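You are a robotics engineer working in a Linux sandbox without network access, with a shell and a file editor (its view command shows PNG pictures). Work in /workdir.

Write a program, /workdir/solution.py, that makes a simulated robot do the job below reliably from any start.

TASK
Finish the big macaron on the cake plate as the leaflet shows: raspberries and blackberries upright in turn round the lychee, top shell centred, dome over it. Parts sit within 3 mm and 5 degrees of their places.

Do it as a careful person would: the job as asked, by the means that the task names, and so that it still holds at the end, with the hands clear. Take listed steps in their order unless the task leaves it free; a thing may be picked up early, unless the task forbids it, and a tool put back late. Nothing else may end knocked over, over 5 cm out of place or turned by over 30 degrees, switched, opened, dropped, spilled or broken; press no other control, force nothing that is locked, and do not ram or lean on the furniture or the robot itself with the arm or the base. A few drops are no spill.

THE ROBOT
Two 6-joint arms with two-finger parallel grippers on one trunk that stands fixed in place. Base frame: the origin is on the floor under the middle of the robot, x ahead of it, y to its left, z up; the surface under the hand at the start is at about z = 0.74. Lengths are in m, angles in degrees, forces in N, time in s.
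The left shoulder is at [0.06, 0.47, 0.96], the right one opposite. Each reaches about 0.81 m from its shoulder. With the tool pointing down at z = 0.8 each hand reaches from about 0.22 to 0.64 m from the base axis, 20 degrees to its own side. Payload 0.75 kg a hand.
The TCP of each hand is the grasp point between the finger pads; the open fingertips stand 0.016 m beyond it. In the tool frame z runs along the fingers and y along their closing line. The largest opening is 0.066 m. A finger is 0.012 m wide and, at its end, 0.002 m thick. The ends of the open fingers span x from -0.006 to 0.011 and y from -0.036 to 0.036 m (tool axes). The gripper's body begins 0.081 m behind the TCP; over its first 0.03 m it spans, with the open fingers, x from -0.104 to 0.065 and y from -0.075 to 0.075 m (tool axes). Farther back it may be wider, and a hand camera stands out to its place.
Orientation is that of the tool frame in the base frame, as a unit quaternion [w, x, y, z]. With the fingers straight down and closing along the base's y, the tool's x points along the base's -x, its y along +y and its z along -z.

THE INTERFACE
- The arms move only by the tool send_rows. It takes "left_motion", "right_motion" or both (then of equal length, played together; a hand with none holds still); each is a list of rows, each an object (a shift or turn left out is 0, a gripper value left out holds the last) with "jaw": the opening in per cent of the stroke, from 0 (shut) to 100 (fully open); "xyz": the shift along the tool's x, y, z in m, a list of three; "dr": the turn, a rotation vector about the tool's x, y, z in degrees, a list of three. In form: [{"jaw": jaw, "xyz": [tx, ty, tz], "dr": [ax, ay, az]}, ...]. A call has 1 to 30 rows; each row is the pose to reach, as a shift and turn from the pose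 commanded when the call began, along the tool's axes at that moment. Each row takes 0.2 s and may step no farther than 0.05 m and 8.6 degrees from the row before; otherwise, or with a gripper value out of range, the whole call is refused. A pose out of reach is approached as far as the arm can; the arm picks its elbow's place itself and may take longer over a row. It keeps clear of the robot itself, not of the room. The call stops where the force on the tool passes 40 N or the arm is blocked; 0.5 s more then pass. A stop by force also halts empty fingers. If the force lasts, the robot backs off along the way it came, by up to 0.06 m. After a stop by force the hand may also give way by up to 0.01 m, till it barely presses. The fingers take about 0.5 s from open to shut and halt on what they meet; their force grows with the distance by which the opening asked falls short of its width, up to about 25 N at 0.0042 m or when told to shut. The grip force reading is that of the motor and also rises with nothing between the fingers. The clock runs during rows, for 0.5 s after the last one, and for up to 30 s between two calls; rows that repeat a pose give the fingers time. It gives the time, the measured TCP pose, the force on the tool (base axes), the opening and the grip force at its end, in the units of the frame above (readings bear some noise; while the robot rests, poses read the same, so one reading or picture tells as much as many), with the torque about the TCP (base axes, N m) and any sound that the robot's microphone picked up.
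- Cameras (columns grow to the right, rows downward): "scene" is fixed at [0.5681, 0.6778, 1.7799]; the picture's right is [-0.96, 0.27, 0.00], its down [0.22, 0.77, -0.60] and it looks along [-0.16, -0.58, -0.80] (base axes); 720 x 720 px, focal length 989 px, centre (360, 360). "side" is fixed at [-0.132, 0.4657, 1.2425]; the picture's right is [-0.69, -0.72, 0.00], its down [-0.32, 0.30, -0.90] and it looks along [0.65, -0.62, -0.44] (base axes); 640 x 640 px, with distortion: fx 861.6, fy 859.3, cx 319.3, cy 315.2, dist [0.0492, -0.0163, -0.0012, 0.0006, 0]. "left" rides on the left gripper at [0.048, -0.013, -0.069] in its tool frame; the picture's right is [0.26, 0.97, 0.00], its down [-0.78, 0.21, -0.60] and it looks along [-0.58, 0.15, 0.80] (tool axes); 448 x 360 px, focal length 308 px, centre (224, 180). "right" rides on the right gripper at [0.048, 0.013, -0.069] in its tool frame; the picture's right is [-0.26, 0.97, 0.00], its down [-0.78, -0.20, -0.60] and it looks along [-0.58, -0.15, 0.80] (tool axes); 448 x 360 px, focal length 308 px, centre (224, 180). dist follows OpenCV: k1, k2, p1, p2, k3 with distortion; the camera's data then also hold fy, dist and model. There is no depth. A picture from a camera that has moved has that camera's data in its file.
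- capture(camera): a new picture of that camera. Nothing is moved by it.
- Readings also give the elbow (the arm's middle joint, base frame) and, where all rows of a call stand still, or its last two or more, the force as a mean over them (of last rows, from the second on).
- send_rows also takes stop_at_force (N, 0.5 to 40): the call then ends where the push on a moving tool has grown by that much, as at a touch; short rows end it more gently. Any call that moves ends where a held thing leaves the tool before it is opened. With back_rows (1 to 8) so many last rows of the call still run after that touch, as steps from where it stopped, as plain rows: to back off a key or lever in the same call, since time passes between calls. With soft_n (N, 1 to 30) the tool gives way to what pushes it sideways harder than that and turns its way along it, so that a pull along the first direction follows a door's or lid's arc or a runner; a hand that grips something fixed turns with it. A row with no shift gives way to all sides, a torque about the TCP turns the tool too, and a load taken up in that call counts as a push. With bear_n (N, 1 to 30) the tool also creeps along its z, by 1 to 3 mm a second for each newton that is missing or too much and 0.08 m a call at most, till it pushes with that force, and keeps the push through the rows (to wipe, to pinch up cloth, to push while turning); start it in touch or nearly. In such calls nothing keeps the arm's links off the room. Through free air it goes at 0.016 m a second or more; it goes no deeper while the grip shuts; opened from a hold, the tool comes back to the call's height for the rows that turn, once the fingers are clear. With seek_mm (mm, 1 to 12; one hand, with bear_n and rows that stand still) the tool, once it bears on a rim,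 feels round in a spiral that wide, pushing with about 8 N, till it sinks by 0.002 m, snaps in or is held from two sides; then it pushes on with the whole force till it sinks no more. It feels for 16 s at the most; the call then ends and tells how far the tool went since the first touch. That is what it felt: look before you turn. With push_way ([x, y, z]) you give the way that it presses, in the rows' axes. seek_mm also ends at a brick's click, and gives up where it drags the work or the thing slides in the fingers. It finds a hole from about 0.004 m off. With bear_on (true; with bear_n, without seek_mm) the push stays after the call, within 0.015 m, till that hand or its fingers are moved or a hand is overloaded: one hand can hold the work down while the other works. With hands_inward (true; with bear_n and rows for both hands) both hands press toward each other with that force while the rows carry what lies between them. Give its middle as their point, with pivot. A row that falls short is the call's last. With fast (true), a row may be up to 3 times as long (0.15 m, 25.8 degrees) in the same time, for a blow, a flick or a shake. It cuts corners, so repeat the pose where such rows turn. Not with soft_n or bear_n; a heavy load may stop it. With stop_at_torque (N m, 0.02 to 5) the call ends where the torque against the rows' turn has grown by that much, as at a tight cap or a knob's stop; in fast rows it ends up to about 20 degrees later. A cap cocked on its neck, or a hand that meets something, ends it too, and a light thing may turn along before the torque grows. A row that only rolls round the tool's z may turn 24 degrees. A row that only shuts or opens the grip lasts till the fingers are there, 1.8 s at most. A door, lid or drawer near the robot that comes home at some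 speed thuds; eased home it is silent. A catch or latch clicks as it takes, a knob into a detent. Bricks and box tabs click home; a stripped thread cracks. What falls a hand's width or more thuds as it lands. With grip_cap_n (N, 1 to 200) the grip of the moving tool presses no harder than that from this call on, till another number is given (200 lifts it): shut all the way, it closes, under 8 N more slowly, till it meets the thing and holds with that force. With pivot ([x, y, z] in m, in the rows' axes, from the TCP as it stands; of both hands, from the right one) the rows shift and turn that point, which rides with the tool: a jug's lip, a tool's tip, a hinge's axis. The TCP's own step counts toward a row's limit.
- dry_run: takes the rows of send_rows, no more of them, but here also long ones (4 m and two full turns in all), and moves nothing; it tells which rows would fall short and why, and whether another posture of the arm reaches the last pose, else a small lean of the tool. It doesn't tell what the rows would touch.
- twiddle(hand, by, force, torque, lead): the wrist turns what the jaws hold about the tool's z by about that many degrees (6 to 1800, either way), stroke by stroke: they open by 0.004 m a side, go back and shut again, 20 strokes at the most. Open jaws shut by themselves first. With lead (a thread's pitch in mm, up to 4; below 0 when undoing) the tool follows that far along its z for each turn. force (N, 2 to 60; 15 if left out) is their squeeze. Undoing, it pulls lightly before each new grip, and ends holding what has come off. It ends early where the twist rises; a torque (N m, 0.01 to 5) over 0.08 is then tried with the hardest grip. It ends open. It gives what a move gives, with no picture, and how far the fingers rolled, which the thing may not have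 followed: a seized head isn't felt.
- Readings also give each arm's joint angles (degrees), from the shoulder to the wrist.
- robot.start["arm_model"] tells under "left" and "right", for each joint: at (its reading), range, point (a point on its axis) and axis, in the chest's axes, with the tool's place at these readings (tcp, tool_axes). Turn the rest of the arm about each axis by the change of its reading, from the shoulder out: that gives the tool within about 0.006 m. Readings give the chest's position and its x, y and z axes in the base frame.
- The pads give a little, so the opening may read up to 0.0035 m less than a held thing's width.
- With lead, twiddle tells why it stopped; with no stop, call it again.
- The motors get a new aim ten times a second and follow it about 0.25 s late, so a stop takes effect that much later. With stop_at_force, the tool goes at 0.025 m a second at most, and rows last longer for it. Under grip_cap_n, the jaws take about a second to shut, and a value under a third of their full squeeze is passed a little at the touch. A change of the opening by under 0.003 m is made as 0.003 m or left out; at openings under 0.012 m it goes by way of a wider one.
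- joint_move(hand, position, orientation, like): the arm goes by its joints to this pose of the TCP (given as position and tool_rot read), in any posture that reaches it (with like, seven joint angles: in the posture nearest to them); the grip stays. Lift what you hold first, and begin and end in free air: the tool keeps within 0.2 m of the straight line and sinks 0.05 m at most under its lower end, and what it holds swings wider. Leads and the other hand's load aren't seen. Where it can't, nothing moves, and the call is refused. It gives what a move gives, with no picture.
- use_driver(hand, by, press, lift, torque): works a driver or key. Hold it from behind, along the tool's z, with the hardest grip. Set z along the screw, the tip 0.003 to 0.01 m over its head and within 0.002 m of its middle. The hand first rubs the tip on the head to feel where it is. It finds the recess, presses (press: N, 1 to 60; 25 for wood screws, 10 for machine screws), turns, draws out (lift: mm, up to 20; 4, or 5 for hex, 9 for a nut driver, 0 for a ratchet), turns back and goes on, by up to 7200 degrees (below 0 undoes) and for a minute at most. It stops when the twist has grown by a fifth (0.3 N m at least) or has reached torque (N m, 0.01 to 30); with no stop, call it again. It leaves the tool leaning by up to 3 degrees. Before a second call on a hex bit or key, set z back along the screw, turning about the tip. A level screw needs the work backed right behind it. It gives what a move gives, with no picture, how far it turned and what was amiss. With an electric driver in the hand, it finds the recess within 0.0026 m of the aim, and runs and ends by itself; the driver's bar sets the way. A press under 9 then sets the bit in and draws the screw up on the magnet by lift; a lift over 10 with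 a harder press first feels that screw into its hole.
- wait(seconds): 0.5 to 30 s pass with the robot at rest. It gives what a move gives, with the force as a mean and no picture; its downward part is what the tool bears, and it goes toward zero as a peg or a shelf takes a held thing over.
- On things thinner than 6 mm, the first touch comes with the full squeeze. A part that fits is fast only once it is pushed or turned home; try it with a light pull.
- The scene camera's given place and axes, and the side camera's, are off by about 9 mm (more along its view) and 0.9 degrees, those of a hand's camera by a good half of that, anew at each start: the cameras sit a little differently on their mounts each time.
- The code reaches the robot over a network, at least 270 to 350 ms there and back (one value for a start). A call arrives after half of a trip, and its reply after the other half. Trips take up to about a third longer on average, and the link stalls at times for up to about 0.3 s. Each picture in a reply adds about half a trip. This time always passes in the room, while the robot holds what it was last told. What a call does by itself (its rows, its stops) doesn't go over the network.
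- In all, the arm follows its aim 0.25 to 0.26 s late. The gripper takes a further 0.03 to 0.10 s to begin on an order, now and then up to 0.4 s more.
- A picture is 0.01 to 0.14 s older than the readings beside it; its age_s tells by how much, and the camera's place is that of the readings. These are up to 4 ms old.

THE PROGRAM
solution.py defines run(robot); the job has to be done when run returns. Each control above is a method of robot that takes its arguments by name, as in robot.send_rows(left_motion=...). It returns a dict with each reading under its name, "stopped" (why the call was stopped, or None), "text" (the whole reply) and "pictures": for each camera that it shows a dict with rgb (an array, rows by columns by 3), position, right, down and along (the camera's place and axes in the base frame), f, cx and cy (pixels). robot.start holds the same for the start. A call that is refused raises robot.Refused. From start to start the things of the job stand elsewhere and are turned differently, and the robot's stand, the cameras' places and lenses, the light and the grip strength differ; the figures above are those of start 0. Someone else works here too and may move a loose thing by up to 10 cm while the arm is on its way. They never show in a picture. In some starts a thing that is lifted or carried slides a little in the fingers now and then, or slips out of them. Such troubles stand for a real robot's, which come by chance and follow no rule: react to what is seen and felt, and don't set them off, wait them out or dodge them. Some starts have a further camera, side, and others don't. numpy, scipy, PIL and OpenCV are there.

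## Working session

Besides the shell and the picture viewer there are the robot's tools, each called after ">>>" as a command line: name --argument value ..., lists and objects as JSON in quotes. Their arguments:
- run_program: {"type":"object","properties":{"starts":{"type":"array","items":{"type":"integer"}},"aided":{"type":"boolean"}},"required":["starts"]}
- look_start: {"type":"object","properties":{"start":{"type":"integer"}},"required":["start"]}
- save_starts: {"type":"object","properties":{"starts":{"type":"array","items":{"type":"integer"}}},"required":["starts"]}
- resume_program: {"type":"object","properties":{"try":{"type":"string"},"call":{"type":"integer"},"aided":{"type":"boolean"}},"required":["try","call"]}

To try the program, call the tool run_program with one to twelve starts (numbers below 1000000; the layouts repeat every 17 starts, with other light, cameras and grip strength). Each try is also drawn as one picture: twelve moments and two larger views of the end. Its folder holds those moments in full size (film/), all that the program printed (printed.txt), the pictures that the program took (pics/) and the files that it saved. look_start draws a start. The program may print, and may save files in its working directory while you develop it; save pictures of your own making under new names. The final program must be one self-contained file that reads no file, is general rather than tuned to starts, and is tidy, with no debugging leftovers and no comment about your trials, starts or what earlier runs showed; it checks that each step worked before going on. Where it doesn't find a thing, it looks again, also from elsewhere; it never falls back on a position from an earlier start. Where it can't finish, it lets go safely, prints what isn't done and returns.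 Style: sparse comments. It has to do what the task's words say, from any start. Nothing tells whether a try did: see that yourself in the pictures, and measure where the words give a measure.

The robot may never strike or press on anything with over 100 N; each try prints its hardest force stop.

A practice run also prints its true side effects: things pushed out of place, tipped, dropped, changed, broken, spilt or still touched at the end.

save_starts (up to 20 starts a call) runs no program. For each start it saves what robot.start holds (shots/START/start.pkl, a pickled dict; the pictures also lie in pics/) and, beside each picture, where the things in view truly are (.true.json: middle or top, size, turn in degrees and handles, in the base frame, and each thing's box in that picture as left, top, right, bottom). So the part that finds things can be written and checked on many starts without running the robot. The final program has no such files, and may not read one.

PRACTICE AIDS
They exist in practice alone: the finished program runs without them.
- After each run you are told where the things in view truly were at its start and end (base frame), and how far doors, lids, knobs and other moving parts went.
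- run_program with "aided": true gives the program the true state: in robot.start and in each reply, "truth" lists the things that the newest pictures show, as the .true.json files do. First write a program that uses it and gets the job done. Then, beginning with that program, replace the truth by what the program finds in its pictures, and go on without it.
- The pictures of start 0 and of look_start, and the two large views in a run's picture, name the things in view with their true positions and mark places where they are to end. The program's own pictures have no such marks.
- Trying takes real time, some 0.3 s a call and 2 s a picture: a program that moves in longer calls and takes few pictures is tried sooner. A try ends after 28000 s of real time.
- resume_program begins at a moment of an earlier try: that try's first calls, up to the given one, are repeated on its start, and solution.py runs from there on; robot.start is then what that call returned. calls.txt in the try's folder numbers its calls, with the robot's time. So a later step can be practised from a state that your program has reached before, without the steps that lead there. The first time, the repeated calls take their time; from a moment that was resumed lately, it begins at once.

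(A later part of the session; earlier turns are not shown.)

>>> run_program --starts '[114,115,116,117,118,120,122,131,137,139,142,144]'

```text
start 114: the program ran to its end; ended at 879 s after 352 calls; force stops 0; side effects: none; picture: runs/019_start114/film.png
truly, at the start (base frame, m): cake plate middle [0.49, -0.023, 0.757], turned 89.0 degrees; raspberry middle [0.474, 0.262, 0.754], turned -85.0 degrees; blackberry middle [0.535, 0.165, 0.754], turned -35.0 degrees; raspberry middle [0.479, 0.211, 0.754], turned 15.0 degrees; blackberry middle [0.576, 0.271, 0.754], turned 65.0 degrees; raspberry middle [0.484, 0.16, 0.754], turned 115.0 degrees; blackberry middle [0.581, 0.22, 0.754], turned 165.0 degrees; raspberry middle [0.525, 0.266, 0.754], turned -145.0 degrees; blackberry middle [0.585, 0.169, 0.754], turned -95.0 degrees; peeled lychee middle [0.53, 0.216, 0.753], turned -85.0 degrees; rose topped shell middle [0.653, -0.058, 0.757], turned -178.0 degrees; cake dome middle [0.574, -0.253, 0.798], turned -7.0 degrees; fruit dish middle [0.53, 0.216, 0.745], turned -85.0 degrees; shell saucer middle [0.42, -0.195, 0.742], turned -90.0 degrees
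truly, at the end (base frame, m): cake plate middle [0.431, -0.021, 0.757], turned 92.0 degrees; raspberry middle [0.454, -0.042, 0.78], turned -93.0 degrees; blackberry middle [0.463, -0.02, 0.78], turned -77.0 degrees; raspberry middle [0.409, -0.045, 0.78], turned -10.0 degrees; blackberry middle [0.429, 0.01, 0.78], turned 65.0 degrees; raspberry middle [0.406, 0.001, 0.78], turned 96.0 degrees; blackberry middle [0.399, -0.023, 0.78], turned 124.0 degrees; raspberry middle [0.453, 0.003, 0.78], turned -171.0 degrees; blackberry middle [0.432, -0.052, 0.78], turned -84.0 degrees; peeled lychee middle [0.432, -0.022, 0.779], turned -103.0 degrees; rose topped shell middle [0.429, -0.022, 0.807], turned -120.0 degrees; cake dome middle [0.43, -0.021, 0.808], turned 20.0 degrees; green macaron box middle [0.425, -0.555, 0.762], turned -2.0 degrees; pink macaron box middle [0.425, -0.638, 0.762], turned 1.0 degrees; address label middle [0.605, -0.6, 0.815], turned -90.0 degrees; shell saucer middle [0.42, -0.195, 0.742], turned -90.0 degrees
The macaron is finished and under its dome.
[253 607s] TROUBLE the right arm can't reach [ 0.65  -0.053  0.776]|[307 763s] TROUBLE unseated 9
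calls 352 pics 114 time 878.4

start 115: the program ran to its end; ended at 723 s after 320 calls; force stops 0; side effects: none; picture: runs/019_start115/film.png
truly, at the start (base frame, m): cake plate middle [0.45, -0.06, 0.757], turned -90.0 degrees; raspberry middle [0.444, 0.177, 0.754], turned -86.0 degrees; blackberry middle [0.501, 0.078, 0.754], turned -36.0 degrees; raspberry middle [0.447, 0.126, 0.754], turned 14.0 degrees; blackberry middle [0.546, 0.183, 0.754], turned 64.0 degrees; raspberry middle [0.45, 0.075, 0.754], turned 114.0 degrees; blackberry middle [0.549, 0.132, 0.754], turned 164.0 degrees; raspberry middle [0.495, 0.18, 0.754], turned -146.0 degrees; blackberry middle [0.552, 0.082, 0.754], turned -96.0 degrees; peeled lychee middle [0.498, 0.129, 0.753], turned -86.0 degrees; rose topped shell middle [0.405, -0.254, 0.76], turned -107.0 degrees; cake dome middle [0.638, -0.278, 0.798], turned -157.0 degrees; shell saucer middle [0.376, -0.248, 0.742], turned -93.0 degrees; fruit dish middle [0.498, 0.129, 0.745], turned -86.0 degrees
truly, at the end (base frame, m): cake plate middle [0.45, -0.06, 0.757], turned -90.0 degrees; raspberry middle [0.472, -0.082, 0.78], turned -139.0 degrees; blackberry middle [0.417, -0.059, 0.78], turned -69.0 degrees; raspberry middle [0.426, -0.082, 0.78], turned -31.0 degrees; blackberry middle [0.45, -0.027, 0.78], turned 72.0 degrees; raspberry middle [0.427, -0.036, 0.78], turned 107.0 degrees; blackberry middle [0.45, -0.091, 0.78], turned 115.0 degrees; raspberry middle [0.472, -0.037, 0.78], turned 175.0 degrees; blackberry middle [0.481, -0.059, 0.78], turned -146.0 degrees; peeled lychee middle [0.451, -0.061, 0.779], turned -87.0 degrees; rose topped shell middle [0.45, -0.06, 0.807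], turned -90.0 degrees; cake dome middle [0.451, -0.059, 0.808], turned -129.0 degrees; green macaron box middle [0.425, -0.605, 0.762], turned -2.0 degrees; shell saucer middle [0.376, -0.248, 0.742], turned -93.0 degrees; pink macaron box middle [0.425, -0.688, 0.762], turned 1.0 degrees; address label middle [0.605, -0.65, 0.815], turned -90.0 degrees
The macaron is finished and under its dome.

calls 320 pics 104 time 723.3

start 116: the program ran to its end; ended at 656 s after 290 calls; force stops 0; side effects: none; picture: runs/019_start116/film.png
truly, at the start (base frame, m): cake plate middle [0.416, 0.042, 0.757], turned -29.0 degrees; raspberry middle [0.41, 0.322, 0.754], turned -97.0 degrees; blackberry middle [0.448, 0.214, 0.754], turned -47.0 degrees; raspberry middle [0.404, 0.272, 0.754], turned 3.0 degrees; blackberry middle [0.511, 0.309, 0.754], turned 53.0 degrees; raspberry middle [0.397, 0.221, 0.754], turned 103.0 degrees; blackberry middle [0.505, 0.258, 0.754], turned 153.0 degrees; raspberry middle [0.461, 0.316, 0.754], turned -157.0 degrees; blackberry middle [0.498, 0.208, 0.754], turned -107.0 degrees; peeled lychee middle [0.454, 0.265, 0.753], turned -97.0 degrees; rose topped shell middle [0.388, -0.235, 0.759], turned 178.0 degrees; cake dome middle [0.566, -0.26, 0.798], turned -1.0 degrees; shell saucer middle [0.393, -0.162, 0.742], turned -113.0 degrees; fruit dish middle [0.454, 0.265, 0.745], turned -97.0 degrees; leaflet middle [0.763, 0.119, 0.873], turned -85.0 degrees
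truly, at the end (base frame, m): cake plate middle [0.416, 0.042, 0.757], turned -29.0 degrees; raspberry middle [0.444, 0.027, 0.78], turned -123.0 degrees; blackberry middle [0.426, 0.011, 0.78], turned -18.0 degrees; raspberry middle [0.401, 0.014, 0.78], turned -20.0 degrees; blackberry middle [0.406, 0.073, 0.78], turned 72.0 degrees; raspberry middle [0.43, 0.069, 0.78], turned 93.0 degrees; blackberry middle [0.446, 0.052, 0.78], turned 119.0 degrees; raspberry middle [0.389, 0.057, 0.78], turned 174.0 degrees; blackberry middle [0.386, 0.033, 0.78], turned -135.0 degrees; peeled lychee middle [0.417, 0.041, 0.779], turned -138.0 degrees; rose topped shell middle [0.416, 0.04, 0.807], turned -161.0 degrees; cake dome middle [0.416, 0.043, 0.808], turned 32.0 degrees; green macaron box middle [0.375, -0.505, 0.762], turned -2.0 degrees; pink macaron box middle [0.375, -0.588, 0.762], turned 1.0 degrees; address label middle [0.555, -0.55, 0.815], turned -90.0 degrees; fruit dish middle [0.454, 0.265, 0.745], turned -97.0 degrees
The macaron is finished and under its dome.

calls 290 pics 97 time 655.8

start 117: the program ran to its end; ended at 806 s after 344 calls; force stops 0; side effects: none; picture: runs/019_start117/film.png
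truly, at the start (base frame, m): cake plate middle [0.549, -0.144, 0.757], turned 156.0 degrees; raspberry middle [0.376, 0.163, 0.754], turned -104.0 degrees; blackberry middle [0.4, 0.052, 0.754], turned -54.0 degrees; raspberry middle [0.363, 0.114, 0.754], turned -4.0 degrees; blackberry middle [0.475, 0.138, 0.754], turned 46.0 degrees; raspberry middle [0.351, 0.064, 0.754], turned 96.0 degrees; blackberry middle [0.462, 0.089, 0.754], turned 146.0 degrees; raspberry middle [0.425, 0.151, 0.754], turned -164.0 degrees; blackberry middle [0.45, 0.039, 0.754], turned -114.0 degrees; peeled lychee middle [0.413, 0.101, 0.753], turned -104.0 degrees; rose topped shell middle [0.37, -0.437, 0.757], turned -154.0 degrees; cake dome middle [0.544, -0.363, 0.798], turned 112.0 degrees; shell saucer middle [0.37, -0.295, 0.742], turned -90.0 degrees; fruit dish middle [0.413, 0.101, 0.745], turned -104.0 degrees
truly, at the end (base frame, m): cake plate middle [0.549, -0.144, 0.757], turned 156.0 degrees; raspberry middle [0.579, -0.133, 0.78], turned -144.0 degrees; blackberry middle [0.519, -0.131, 0.78], turned -56.0 degrees; raspberry middle [0.538, -0.114, 0.78], turned -38.0 degrees; blackberry middle [0.561, -0.115, 0.78], turned -40.0 degrees; raspberry middle [0.518, -0.155, 0.78], turned 69.0 degrees; blackberry middle [0.536, -0.175, 0.78], turned 80.0 degrees; raspberry middle [0.56, -0.175, 0.78], turned 158.0 degrees; blackberry middle [0.579, -0.157, 0.78], turned -117.0 degrees; peeled lychee middle [0.548, -0.145, 0.779], turned -149.0 degrees; rose topped shell middle [0.55, -0.144, 0.807], turned -128.0 degrees; cake dome middle [0.55, -0.143, 0.808], turned 133.0 degrees; shell saucer middle [0.37, -0.295, 0.742], turned -90.0 degrees; green macaron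 box middle [0.375, -0.655, 0.762], turned -2.0 degrees; pink macaron box middle [0.375, -0.738, 0.762], turned 1.0 degrees; address label middle [0.555, -0.7, 0.815], turned -90.0 degrees
The macaron is finished and under its dome.

calls 344 pics 114 time 805.8

start 118: the program ran to its end; ended at 907 s after 385 calls; force stops 0; side effects: none; picture: runs/019_start118/film.png
truly, at the start (base frame, m): cake plate middle [0.496, -0.071, 0.757], turned 105.0 degrees; raspberry middle [0.347, 0.189, 0.754], turned -78.0 degrees; blackberry middle [0.417, 0.1, 0.754], turned -28.0 degrees; raspberry middle [0.357, 0.14, 0.754], turned 22.0 degrees; blackberry middle [0.447, 0.21, 0.754], turned 72.0 degrees; raspberry middle [0.367, 0.09, 0.754], turned 122.0 degrees; blackberry middle [0.457, 0.16, 0.754], turned 172.0 degrees; raspberry middle [0.397, 0.2, 0.754], turned -138.0 degrees; blackberry middle [0.467, 0.11, 0.754], turned -88.0 degrees; peeled lychee middle [0.407, 0.15, 0.753], turned -78.0 degrees; rose topped shell middle [0.278, -0.093, 0.76], turned -2.0 degrees; cake dome middle [0.409, -0.331, 0.798], turned -175.0 degrees; fruit dish middle [0.407, 0.15, 0.745], turned -78.0 degrees; shell saucer middle [0.319, -0.152, 0.742], turned -93.0 degrees
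truly, at the end (base frame, m): cake plate middle [0.496, -0.071, 0.757], turned 105.0 degrees; raspberry middle [0.524, -0.087, 0.78], turned -106.0 degrees; blackberry middle [0.489, -0.041, 0.78], turned -53.0 degrees; raspberry middle [0.512, -0.043, 0.78], turned 1.0 degrees; blackberry middle [0.526, -0.064, 0.78], turned 76.0 degrees; raspberry middle [0.468, -0.055, 0.78], turned 106.0 degrees; blackberry middle [0.505, -0.101, 0.78], turned 126.0 degrees; raspberry middle [0.48, -0.098, 0.78], turned -170.0 degrees; blackberry middle [0.465, -0.078, 0.78], turned -88.0 degrees; peeled lychee middle [0.496, -0.071, 0.779], turned -87.0 degrees; rose topped shell middle [0.495, -0.07, 0.807], turned -20.0 degrees; cake dome middle [0.495, -0.071, 0.808], turned -155.0 degrees; green macaron box middle [0.325, -0.555, 0.762], turned -2.0 degrees; address label middle [0.505, -0.6, 0.815], turned -90.0 degrees; pink macaron box middle [0.325, -0.638, 0.762], turned 1.0 degrees; label feeder middle [0.531, -0.6, 0.777], turned -90.0 degrees
The macaron is finished and under its dome.

calls 385 pics 127 time 906.5

start 120: the program ran to its end; ended at 696 s after 285 calls; force stops 0; side effects: none; picture: runs/019_start120/film.png
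truly, at the start (base frame, m): cake plate middle [0.452, -0.041, 0.757], turned -90.0 degrees; raspberry middle [0.401, 0.208, 0.754], turned -89.0 degrees; blackberry middle [0.453, 0.106, 0.754], turned -39.0 degrees; raspberry middle [0.402, 0.157, 0.754], turned 11.0 degrees; blackberry middle [0.503, 0.209, 0.754], turned 61.0 degrees; raspberry middle [0.402, 0.106, 0.754], turned 111.0 degrees; blackberry middle [0.504, 0.158, 0.754], turned 161.0 degrees; raspberry middle [0.452, 0.208, 0.754], turned -149.0 degrees; blackberry middle [0.504, 0.107, 0.754], turned -99.0 degrees; peeled lychee middle [0.453, 0.157, 0.753], turned -89.0 degrees; rose topped shell middle [0.287, -0.062, 0.757], turned -119.0 degrees; cake dome middle [0.534, -0.301, 0.798], turned 50.0 degrees; fruit dish middle [0.453, 0.157, 0.745], turned -89.0 degrees; shell saucer middle [0.32, -0.245, 0.742], turned -90.0 degrees
truly, at the end (base frame, m): cake plate middle [0.452, -0.041, 0.757], turned -90.0 degrees; raspberry middle [0.475, -0.063, 0.78], turned -63.0 degrees; blackberry middle [0.484, -0.041, 0.78], turned -47.0 degrees; raspberry middle [0.43, -0.064, 0.78], turned 26.0 degrees; blackberry middle [0.452, -0.073, 0.78], turned 97.0 degrees; raspberry middle [0.43, -0.019, 0.78], turned 105.0 degrees; blackberry middle [0.452, -0.009, 0.78], turned -179.0 degrees; raspberry middle [0.476, -0.019, 0.78], turned -154.0 degrees; blackberry middle [0.421, -0.041, 0.78], turned -140.0 degrees; peeled lychee middle [0.451, -0.04, 0.779], turned -103.0 degrees; rose topped shell middle [0.452, -0.042, 0.807], turned -133.0 degrees; cake dome middle [0.452, -0.042, 0.808], turned 78.0 degrees; green macaron box middle [0.325, -0.605, 0.762], turned -2.0 degrees; address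 label middle [0.505, -0.65, 0.815], turned -90.0 degrees; shell saucer middle [0.32, -0.245, 0.742], turned -90.0 degrees; pink macaron box middle [0.325, -0.688, 0.762], turned 1.0 degrees
The macaron is finished and under its dome.

calls 285 pics 96 time 696.2

start 122: the program ran to its end; ended at 744 s after 303 calls; force stops 0; side effects: none; picture: runs/019_start122/film.png
truly, at the start (base frame, m): cake plate middle [0.246, -0.101, 0.757], turned 180.0 degrees; raspberry middle [0.385, 0.117, 0.754], turned -91.0 degrees; blackberry middle [0.434, 0.014, 0.754], turned -41.0 degrees; raspberry middle [0.384, 0.066, 0.754], turned 9.0 degrees; blackberry middle [0.486, 0.115, 0.754], turned 59.0 degrees; raspberry middle [0.383, 0.015, 0.754], turned 109.0 degrees; blackberry middle [0.486, 0.064, 0.754], turned 159.0 degrees; raspberry middle [0.436, 0.116, 0.754], turned -151.0 degrees; blackberry middle [0.485, 0.013, 0.754], turned -101.0 degrees; peeled lychee middle [0.435, 0.065, 0.753], turned -91.0 degrees; rose topped shell middle [0.436, -0.195, 0.757], turned 150.0 degrees; cake dome middle [0.404, -0.417, 0.798], turned -118.0 degrees; shell saucer middle [0.27, -0.295, 0.742], turned -90.0 degrees; leaflet middle [0.647, -0.176, 0.873], turned -89.0 degrees; fruit dish middle [0.435, 0.065, 0.745], turned -91.0 degrees
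truly, at the end (base frame, m): cake plate middle [0.246, -0.101, 0.757], turned 180.0 degrees; raspberry middle [0.269, -0.08, 0.78], turned -115.0 degrees; blackberry middle [0.277, -0.101, 0.78], turned -14.0 degrees; raspberry middle [0.224, -0.124, 0.78], turned 104.0 degrees; blackberry middle [0.246, -0.069, 0.78], turned 94.0 degrees; raspberry middle [0.269, -0.124, 0.78], turned 111.0 degrees; blackberry middle [0.245, -0.133, 0.78], turned 91.0 degrees; raspberry middle [0.224, -0.078, 0.78], turned 89.0 degrees; blackberry middle [0.214, -0.101, 0.78], turned 159.0 degrees; peeled lychee middle [0.246, -0.099, 0.779], turned -177.0 degrees; rose topped shell middle [0.245, -0.102, 0.807], turned 177.0 degrees; cake dome middle [0.246, -0.101, 0.808], turned -65.0 degrees; shell saucer middle [0.27, -0.295, 0.742], turned -90.0 degrees; green macaron box middle [0.275, -0.655, 0.762], turned -2.0 degrees; address label middle [0.455, -0.7, 0.815], turned -90.0 degrees; label feeder middle [0.481, -0.7, 0.777], turned -90.0 degrees
The macaron is finished and under its dome.

calls 303 pics 101 time 743.8

start 131: the program ran to its end; ended at 1151 s after 460 calls; force stops 0; side effects: none; picture: runs/019_start131/film.png
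truly, at the start (base frame, m): cake plate middle [0.49, -0.023, 0.757], turned 90.0 degrees; raspberry middle [0.474, 0.262, 0.754], turned -85.0 degrees; blackberry middle [0.535, 0.165, 0.754], turned -35.0 degrees; raspberry middle [0.479, 0.211, 0.754], turned 15.0 degrees; blackberry middle [0.576, 0.271, 0.754], turned 65.0 degrees; raspberry middle [0.484, 0.16, 0.754], turned 115.0 degrees; blackberry middle [0.581, 0.22, 0.754], turned 165.0 degrees; raspberry middle [0.525, 0.267, 0.754], turned -145.0 degrees; blackberry middle [0.585, 0.17, 0.754], turned -95.0 degrees; peeled lychee middle [0.53, 0.216, 0.753], turned -85.0 degrees; rose topped shell middle [0.653, -0.058, 0.757], turned -178.0 degrees; cake dome middle [0.574, -0.252, 0.798], turned -7.0 degrees; fruit dish middle [0.53, 0.216, 0.745], turned -85.0 degrees; shell saucer middle [0.42, -0.195, 0.742], turned -90.0 degrees
truly, at the end (base frame, m): cake plate middle [0.49, -0.023, 0.757], turned 90.0 degrees; raspberry middle [0.513, -0.045, 0.78], turned -144.0 degrees; blackberry middle [0.459, -0.022, 0.78], turned -77.0 degrees; raspberry middle [0.467, -0.045, 0.78], turned -35.0 degrees; blackberry middle [0.49, -0.054, 0.78], turned 118.0 degrees; raspberry middle [0.468, 0.001, 0.78], turned 102.0 degrees; blackberry middle [0.491, 0.009, 0.78], turned 174.0 degrees; raspberry middle [0.512, 0.0, 0.78], turned 168.0 degrees; blackberry middle [0.523, -0.023, 0.78], turned -137.0 degrees; peeled lychee middle [0.491, -0.021, 0.779], turned -117.0 degrees; rose topped shell middle [0.489, -0.022, 0.807], turned -153.0 degrees; cake dome middle [0.49, -0.023, 0.808], turned -2.0 degrees; green macaron box middle [0.425, -0.555, 0.762], turned -2.0 degrees; pink macaron box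 middle [0.425, -0.638, 0.762], turned 1.0 degrees; address label middle [0.605, -0.6, 0.815], turned -90.0 degrees; shell saucer middle [0.42, -0.195, 0.742], turned -90.0 degrees
The macaron is finished and under its dome.
[159 404s] TROUBLE the blackberry isn't where it was|[302 757s] TROUBLE the right arm stopped: stopped in row 6 (right hand): the held thing left the tool; the commanded pose is now the measured one|[355 900s] TROUBLE unseated 9|[367 931s] TROUBLE the right arm stopped: stopped in row 8 (right hand): the held thing left the tool; the commanded pose is now the measured one|[416 1048s] TROUBLE unseated 9
calls 460 pics 145 time 1150.8

start 137: the program ran to its end; ended at 786 s after 322 calls; force stops 0; side effects: none; picture: runs/019_start137/film.png
truly, at the start (base frame, m): cake plate middle [0.452, -0.041, 0.757], turned -90.0 degrees; raspberry middle [0.401, 0.207, 0.754], turned -89.0 degrees; blackberry middle [0.454, 0.106, 0.754], turned -39.0 degrees; raspberry middle [0.402, 0.156, 0.754], turned 11.0 degrees; blackberry middle [0.503, 0.209, 0.754], turned 61.0 degrees; raspberry middle [0.403, 0.105, 0.754], turned 111.0 degrees; blackberry middle [0.504, 0.158, 0.754], turned 161.0 degrees; raspberry middle [0.452, 0.208, 0.754], turned -149.0 degrees; blackberry middle [0.505, 0.107, 0.754], turned -99.0 degrees; peeled lychee middle [0.453, 0.157, 0.753], turned -89.0 degrees; rose topped shell middle [0.287, -0.062, 0.757], turned -119.0 degrees; cake dome middle [0.534, -0.301, 0.798], turned 50.0 degrees; shell saucer middle [0.32, -0.245, 0.742], turned -90.0 degrees; fruit dish middle [0.453, 0.157, 0.745], turned -89.0 degrees
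truly, at the end (base frame, m): cake plate middle [0.452, -0.041, 0.757], turned -90.0 degrees; raspberry middle [0.474, -0.063, 0.78], turned -62.0 degrees; blackberry middle [0.484, -0.04, 0.78], turned -46.0 degrees; raspberry middle [0.429, -0.063, 0.78], turned 16.0 degrees; blackberry middle [0.452, -0.073, 0.78], turned 97.0 degrees; raspberry middle [0.43, -0.018, 0.78], turned 105.0 degrees; blackberry middle [0.421, -0.041, 0.78], turned 123.0 degrees; raspberry middle [0.475, -0.018, 0.78], turned -153.0 degrees; blackberry middle [0.451, -0.009, 0.78], turned -74.0 degrees; peeled lychee middle [0.454, -0.043, 0.779], turned -97.0 degrees; rose topped shell middle [0.451, -0.042, 0.807], turned -132.0 degrees; cake dome middle [0.453, -0.04, 0.808], turned 78.0 degrees; green macaron box middle [0.325, -0.605, 0.762], turned -2.0 degrees; address label middle [0.505, -0.65, 0.815], turned -90.0 degrees; shell saucer middle [0.32, -0.245, 0.742], turned -90.0 degrees; pink macaron box middle [0.325, -0.688, 0.762], turned 1.0 degrees
The macaron is finished and under its dome.
[229 548s] TROUBLE the lychee isn't where it was
calls 322 pics 106 time 785.8

start 139: the program ran to its end; ended at 786 s after 308 calls; force stops 0; side effects: none; picture: runs/019_start139/film.png
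truly, at the start (base frame, m): cake plate middle [0.246, -0.101, 0.757], turned 180.0 degrees; raspberry middle [0.385, 0.117, 0.754], turned -91.0 degrees; blackberry middle [0.434, 0.014, 0.754], turned -41.0 degrees; raspberry middle [0.384, 0.066, 0.754], turned 9.0 degrees; blackberry middle [0.487, 0.115, 0.754], turned 59.0 degrees; raspberry middle [0.383, 0.015, 0.754], turned 109.0 degrees; blackberry middle [0.486, 0.064, 0.754], turned 159.0 degrees; raspberry middle [0.436, 0.116, 0.754], turned -151.0 degrees; blackberry middle [0.485, 0.013, 0.754], turned -101.0 degrees; peeled lychee middle [0.435, 0.065, 0.753], turned -91.0 degrees; rose topped shell middle [0.436, -0.195, 0.757], turned 150.0 degrees; cake dome middle [0.404, -0.417, 0.798], turned -118.0 degrees; fruit dish middle [0.435, 0.065, 0.745], turned -91.0 degrees; shell saucer middle [0.27, -0.295, 0.742], turned -90.0 degrees; leaflet middle [0.647, -0.176, 0.873], turned -89.0 degrees
truly, at the end (base frame, m): cake plate middle [0.246, -0.101, 0.757], turned 180.0 degrees; raspberry middle [0.268, -0.078, 0.78], turned -113.0 degrees; blackberry middle [0.276, -0.102, 0.78], turned -21.0 degrees; raspberry middle [0.223, -0.125, 0.78], turned 105.0 degrees; blackberry middle [0.245, -0.069, 0.78], turned 94.0 degrees; raspberry middle [0.268, -0.124, 0.78], turned 111.0 degrees; blackberry middle [0.244, -0.132, 0.78], turned 98.0 degrees; raspberry middle [0.223, -0.077, 0.78], turned 89.0 degrees; blackberry middle [0.215, -0.101, 0.78], turned 0.0 degrees; peeled lychee middle [0.245, -0.101, 0.779], turned -170.0 degrees; rose topped shell middle [0.245, -0.102, 0.807], turned 176.0 degrees; cake dome middle [0.247, -0.101, 0.808], turned -64.0 degrees; shell saucer middle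 [0.27, -0.295, 0.742], turned -90.0 degrees; green macaron box middle [0.275, -0.655, 0.762], turned -2.0 degrees; address label middle [0.455, -0.7, 0.815], turned -90.0 degrees; label feeder middle [0.481, -0.7, 0.777], turned -90.0 degrees
The macaron is finished and under its dome.

calls 308 pics 103 time 785.7

start 142: the program ran to its end; ended at 1102 s after 434 calls; force stops 0; side effects: none; picture: runs/019_start142/film.png
truly, at the start (base frame, m): cake plate middle [0.554, -0.094, 0.757], turned 127.0 degrees; raspberry middle [0.468, 0.219, 0.754], turned -94.0 degrees; blackberry middle [0.512, 0.114, 0.754], turned -44.0 degrees; raspberry middle [0.465, 0.168, 0.754], turned 6.0 degrees; blackberry middle [0.57, 0.212, 0.754], turned 56.0 degrees; raspberry middle [0.461, 0.117, 0.754], turned 106.0 degrees; blackberry middle [0.566, 0.161, 0.754], turned 156.0 degrees; raspberry middle [0.519, 0.215, 0.754], turned -154.0 degrees; blackberry middle [0.563, 0.11, 0.754], turned -104.0 degrees; peeled lychee middle [0.515, 0.164, 0.753], turned -94.0 degrees; rose topped shell middle [0.332, -0.272, 0.76], turned 152.0 degrees; cake dome middle [0.587, -0.368, 0.798], turned 69.0 degrees; shell saucer middle [0.339, -0.204, 0.742], turned -86.0 degrees; fruit dish middle [0.515, 0.164, 0.745], turned -94.0 degrees
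truly, at the end (base frame, m): cake plate middle [0.554, -0.094, 0.757], turned 127.0 degrees; raspberry middle [0.574, -0.119, 0.78], turned -151.0 degrees; blackberry middle [0.557, -0.062, 0.78], turned -88.0 degrees; raspberry middle [0.527, -0.113, 0.78], turned -42.0 degrees; blackberry middle [0.586, -0.097, 0.78], turned 50.0 degrees; raspberry middle [0.578, -0.075, 0.78], turned 69.0 degrees; blackberry middle [0.549, -0.125, 0.78], turned 86.0 degrees; raspberry middle [0.534, -0.067, 0.78], turned -131.0 degrees; blackberry middle [0.521, -0.089, 0.78], turned -78.0 degrees; peeled lychee middle [0.553, -0.092, 0.779], turned -157.0 degrees; rose topped shell middle [0.553, -0.095, 0.807], turned 176.0 degrees; cake dome middle [0.554, -0.094, 0.808], turned 95.0 degrees; green macaron box middle [0.375, -0.605, 0.762], turned -2.0 degrees; pink macaron box middle [0.375, -0.688, 0.762], turned 1.0 degrees; address label middle [0.555, -0.65, 0.815], turned -90.0 degrees; shell saucer middle [0.339, -0.204, 0.742], turned -86.0 degrees
The macaron is finished and under its dome.

calls 434 pics 138 time 1101.5

start 144: the program ran to its end; ended at 902 s after 394 calls; force stops 0; side effects: none; picture: runs/019_start144/film.png
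truly, at the start (base frame, m): cake plate middle [0.469, -0.158, 0.757], turned 90.0 degrees; raspberry middle [0.431, 0.098, 0.754], turned -99.0 degrees; blackberry middle [0.466, -0.01, 0.754], turned -49.0 degrees; raspberry middle [0.423, 0.048, 0.754], turned 1.0 degrees; blackberry middle [0.532, 0.083, 0.754], turned 51.0 degrees; raspberry middle [0.416, -0.003, 0.754], turned 101.0 degrees; blackberry middle [0.524, 0.032, 0.754], turned 151.0 degrees; raspberry middle [0.481, 0.09, 0.754], turned -159.0 degrees; blackberry middle [0.517, -0.018, 0.754], turned -109.0 degrees; peeled lychee middle [0.474, 0.04, 0.753], turned -99.0 degrees; rose topped shell middle [0.286, -0.337, 0.76], turned -114.0 degrees; cake dome middle [0.5, -0.354, 0.798], turned -102.0 degrees; fruit dish middle [0.474, 0.04, 0.745], turned -99.0 degrees; shell saucer middle [0.308, -0.346, 0.742], turned -87.0 degrees; leaflet middle [0.749, -0.209, 0.873], turned -95.0 degrees
truly, at the end (base frame, m): cake plate middle [0.469, -0.158, 0.757], turned 90.0 degrees; raspberry middle [0.492, -0.181, 0.78], turned -151.0 degrees; blackberry middle [0.469, -0.126, 0.78], turned -76.0 degrees; raspberry middle [0.493, -0.134, 0.78], turned -15.0 degrees; blackberry middle [0.438, -0.158, 0.78], turned 60.0 degrees; raspberry middle [0.447, -0.135, 0.78], turned 89.0 degrees; blackberry middle [0.501, -0.159, 0.78], turned 170.0 degrees; raspberry middle [0.447, -0.18, 0.78], turned -179.0 degrees; blackberry middle [0.468, -0.19, 0.78], turned -125.0 degrees; peeled lychee middle [0.468, -0.159, 0.779], turned -100.0 degrees; rose topped shell middle [0.469, -0.158, 0.807], turned -107.0 degrees; cake dome middle [0.47, -0.158, 0.808], turned -63.0 degrees; shell saucer middle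 [0.308, -0.346, 0.742], turned -87.0 degrees; green macaron box middle [0.325, -0.705, 0.762], turned -2.0 degrees; address label middle [0.505, -0.75, 0.815], turned -90.0 degrees; pink macaron box middle [0.325, -0.788, 0.762], turned 1.0 degrees
The macaron is finished and under its dome.
[201 467s] TROUBLE the right hand doesn't get to its place|[356 818s] TROUBLE the right arm stopped: stopped in row 6 (right hand): the held thing left the tool; the commanded pose is now the measured one
calls 394 pics 132 time 902.0
```

```bash
cd /workdir; ls; wc -l src/*; cat mk.sh; ls runs | tail -30
```

```text
__pycache__
dev
mk.sh
pics
runs
shots
solution.py
src
start0
  131 src/a_kin.py
  106 src/b_things.py
  203 src/c_vision.py
  124 src/c_x_berry.py
  303 src/d_arm.py
  234 src/e_table.py
  202 src/f_plan.py
  447 src/g_job.py
 1750 total
#!/bin/bash
cd /workdir
if [ $# -eq 0 ]; then cat src/[a-z]_*.py | grep -v '^ *dbg(' > solution.py; else cat src/[a-z]_*.py "$@" > solution.py; fi
python3 -m py_compile solution.py
017_start52
017_start53
017_start55
017_start56
017_start58
017_start60
018_start102
018_start103
018_start104
018_start105
018_start106
018_start107
018_start108
018_start109
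018_start110
018_start111
018_start112
018_start113
019_start114
019_start115
019_start116
019_start117
019_start118
019_start120
019_start122
019_start131
019_start137
019_start139
019_start142
019_start144
```

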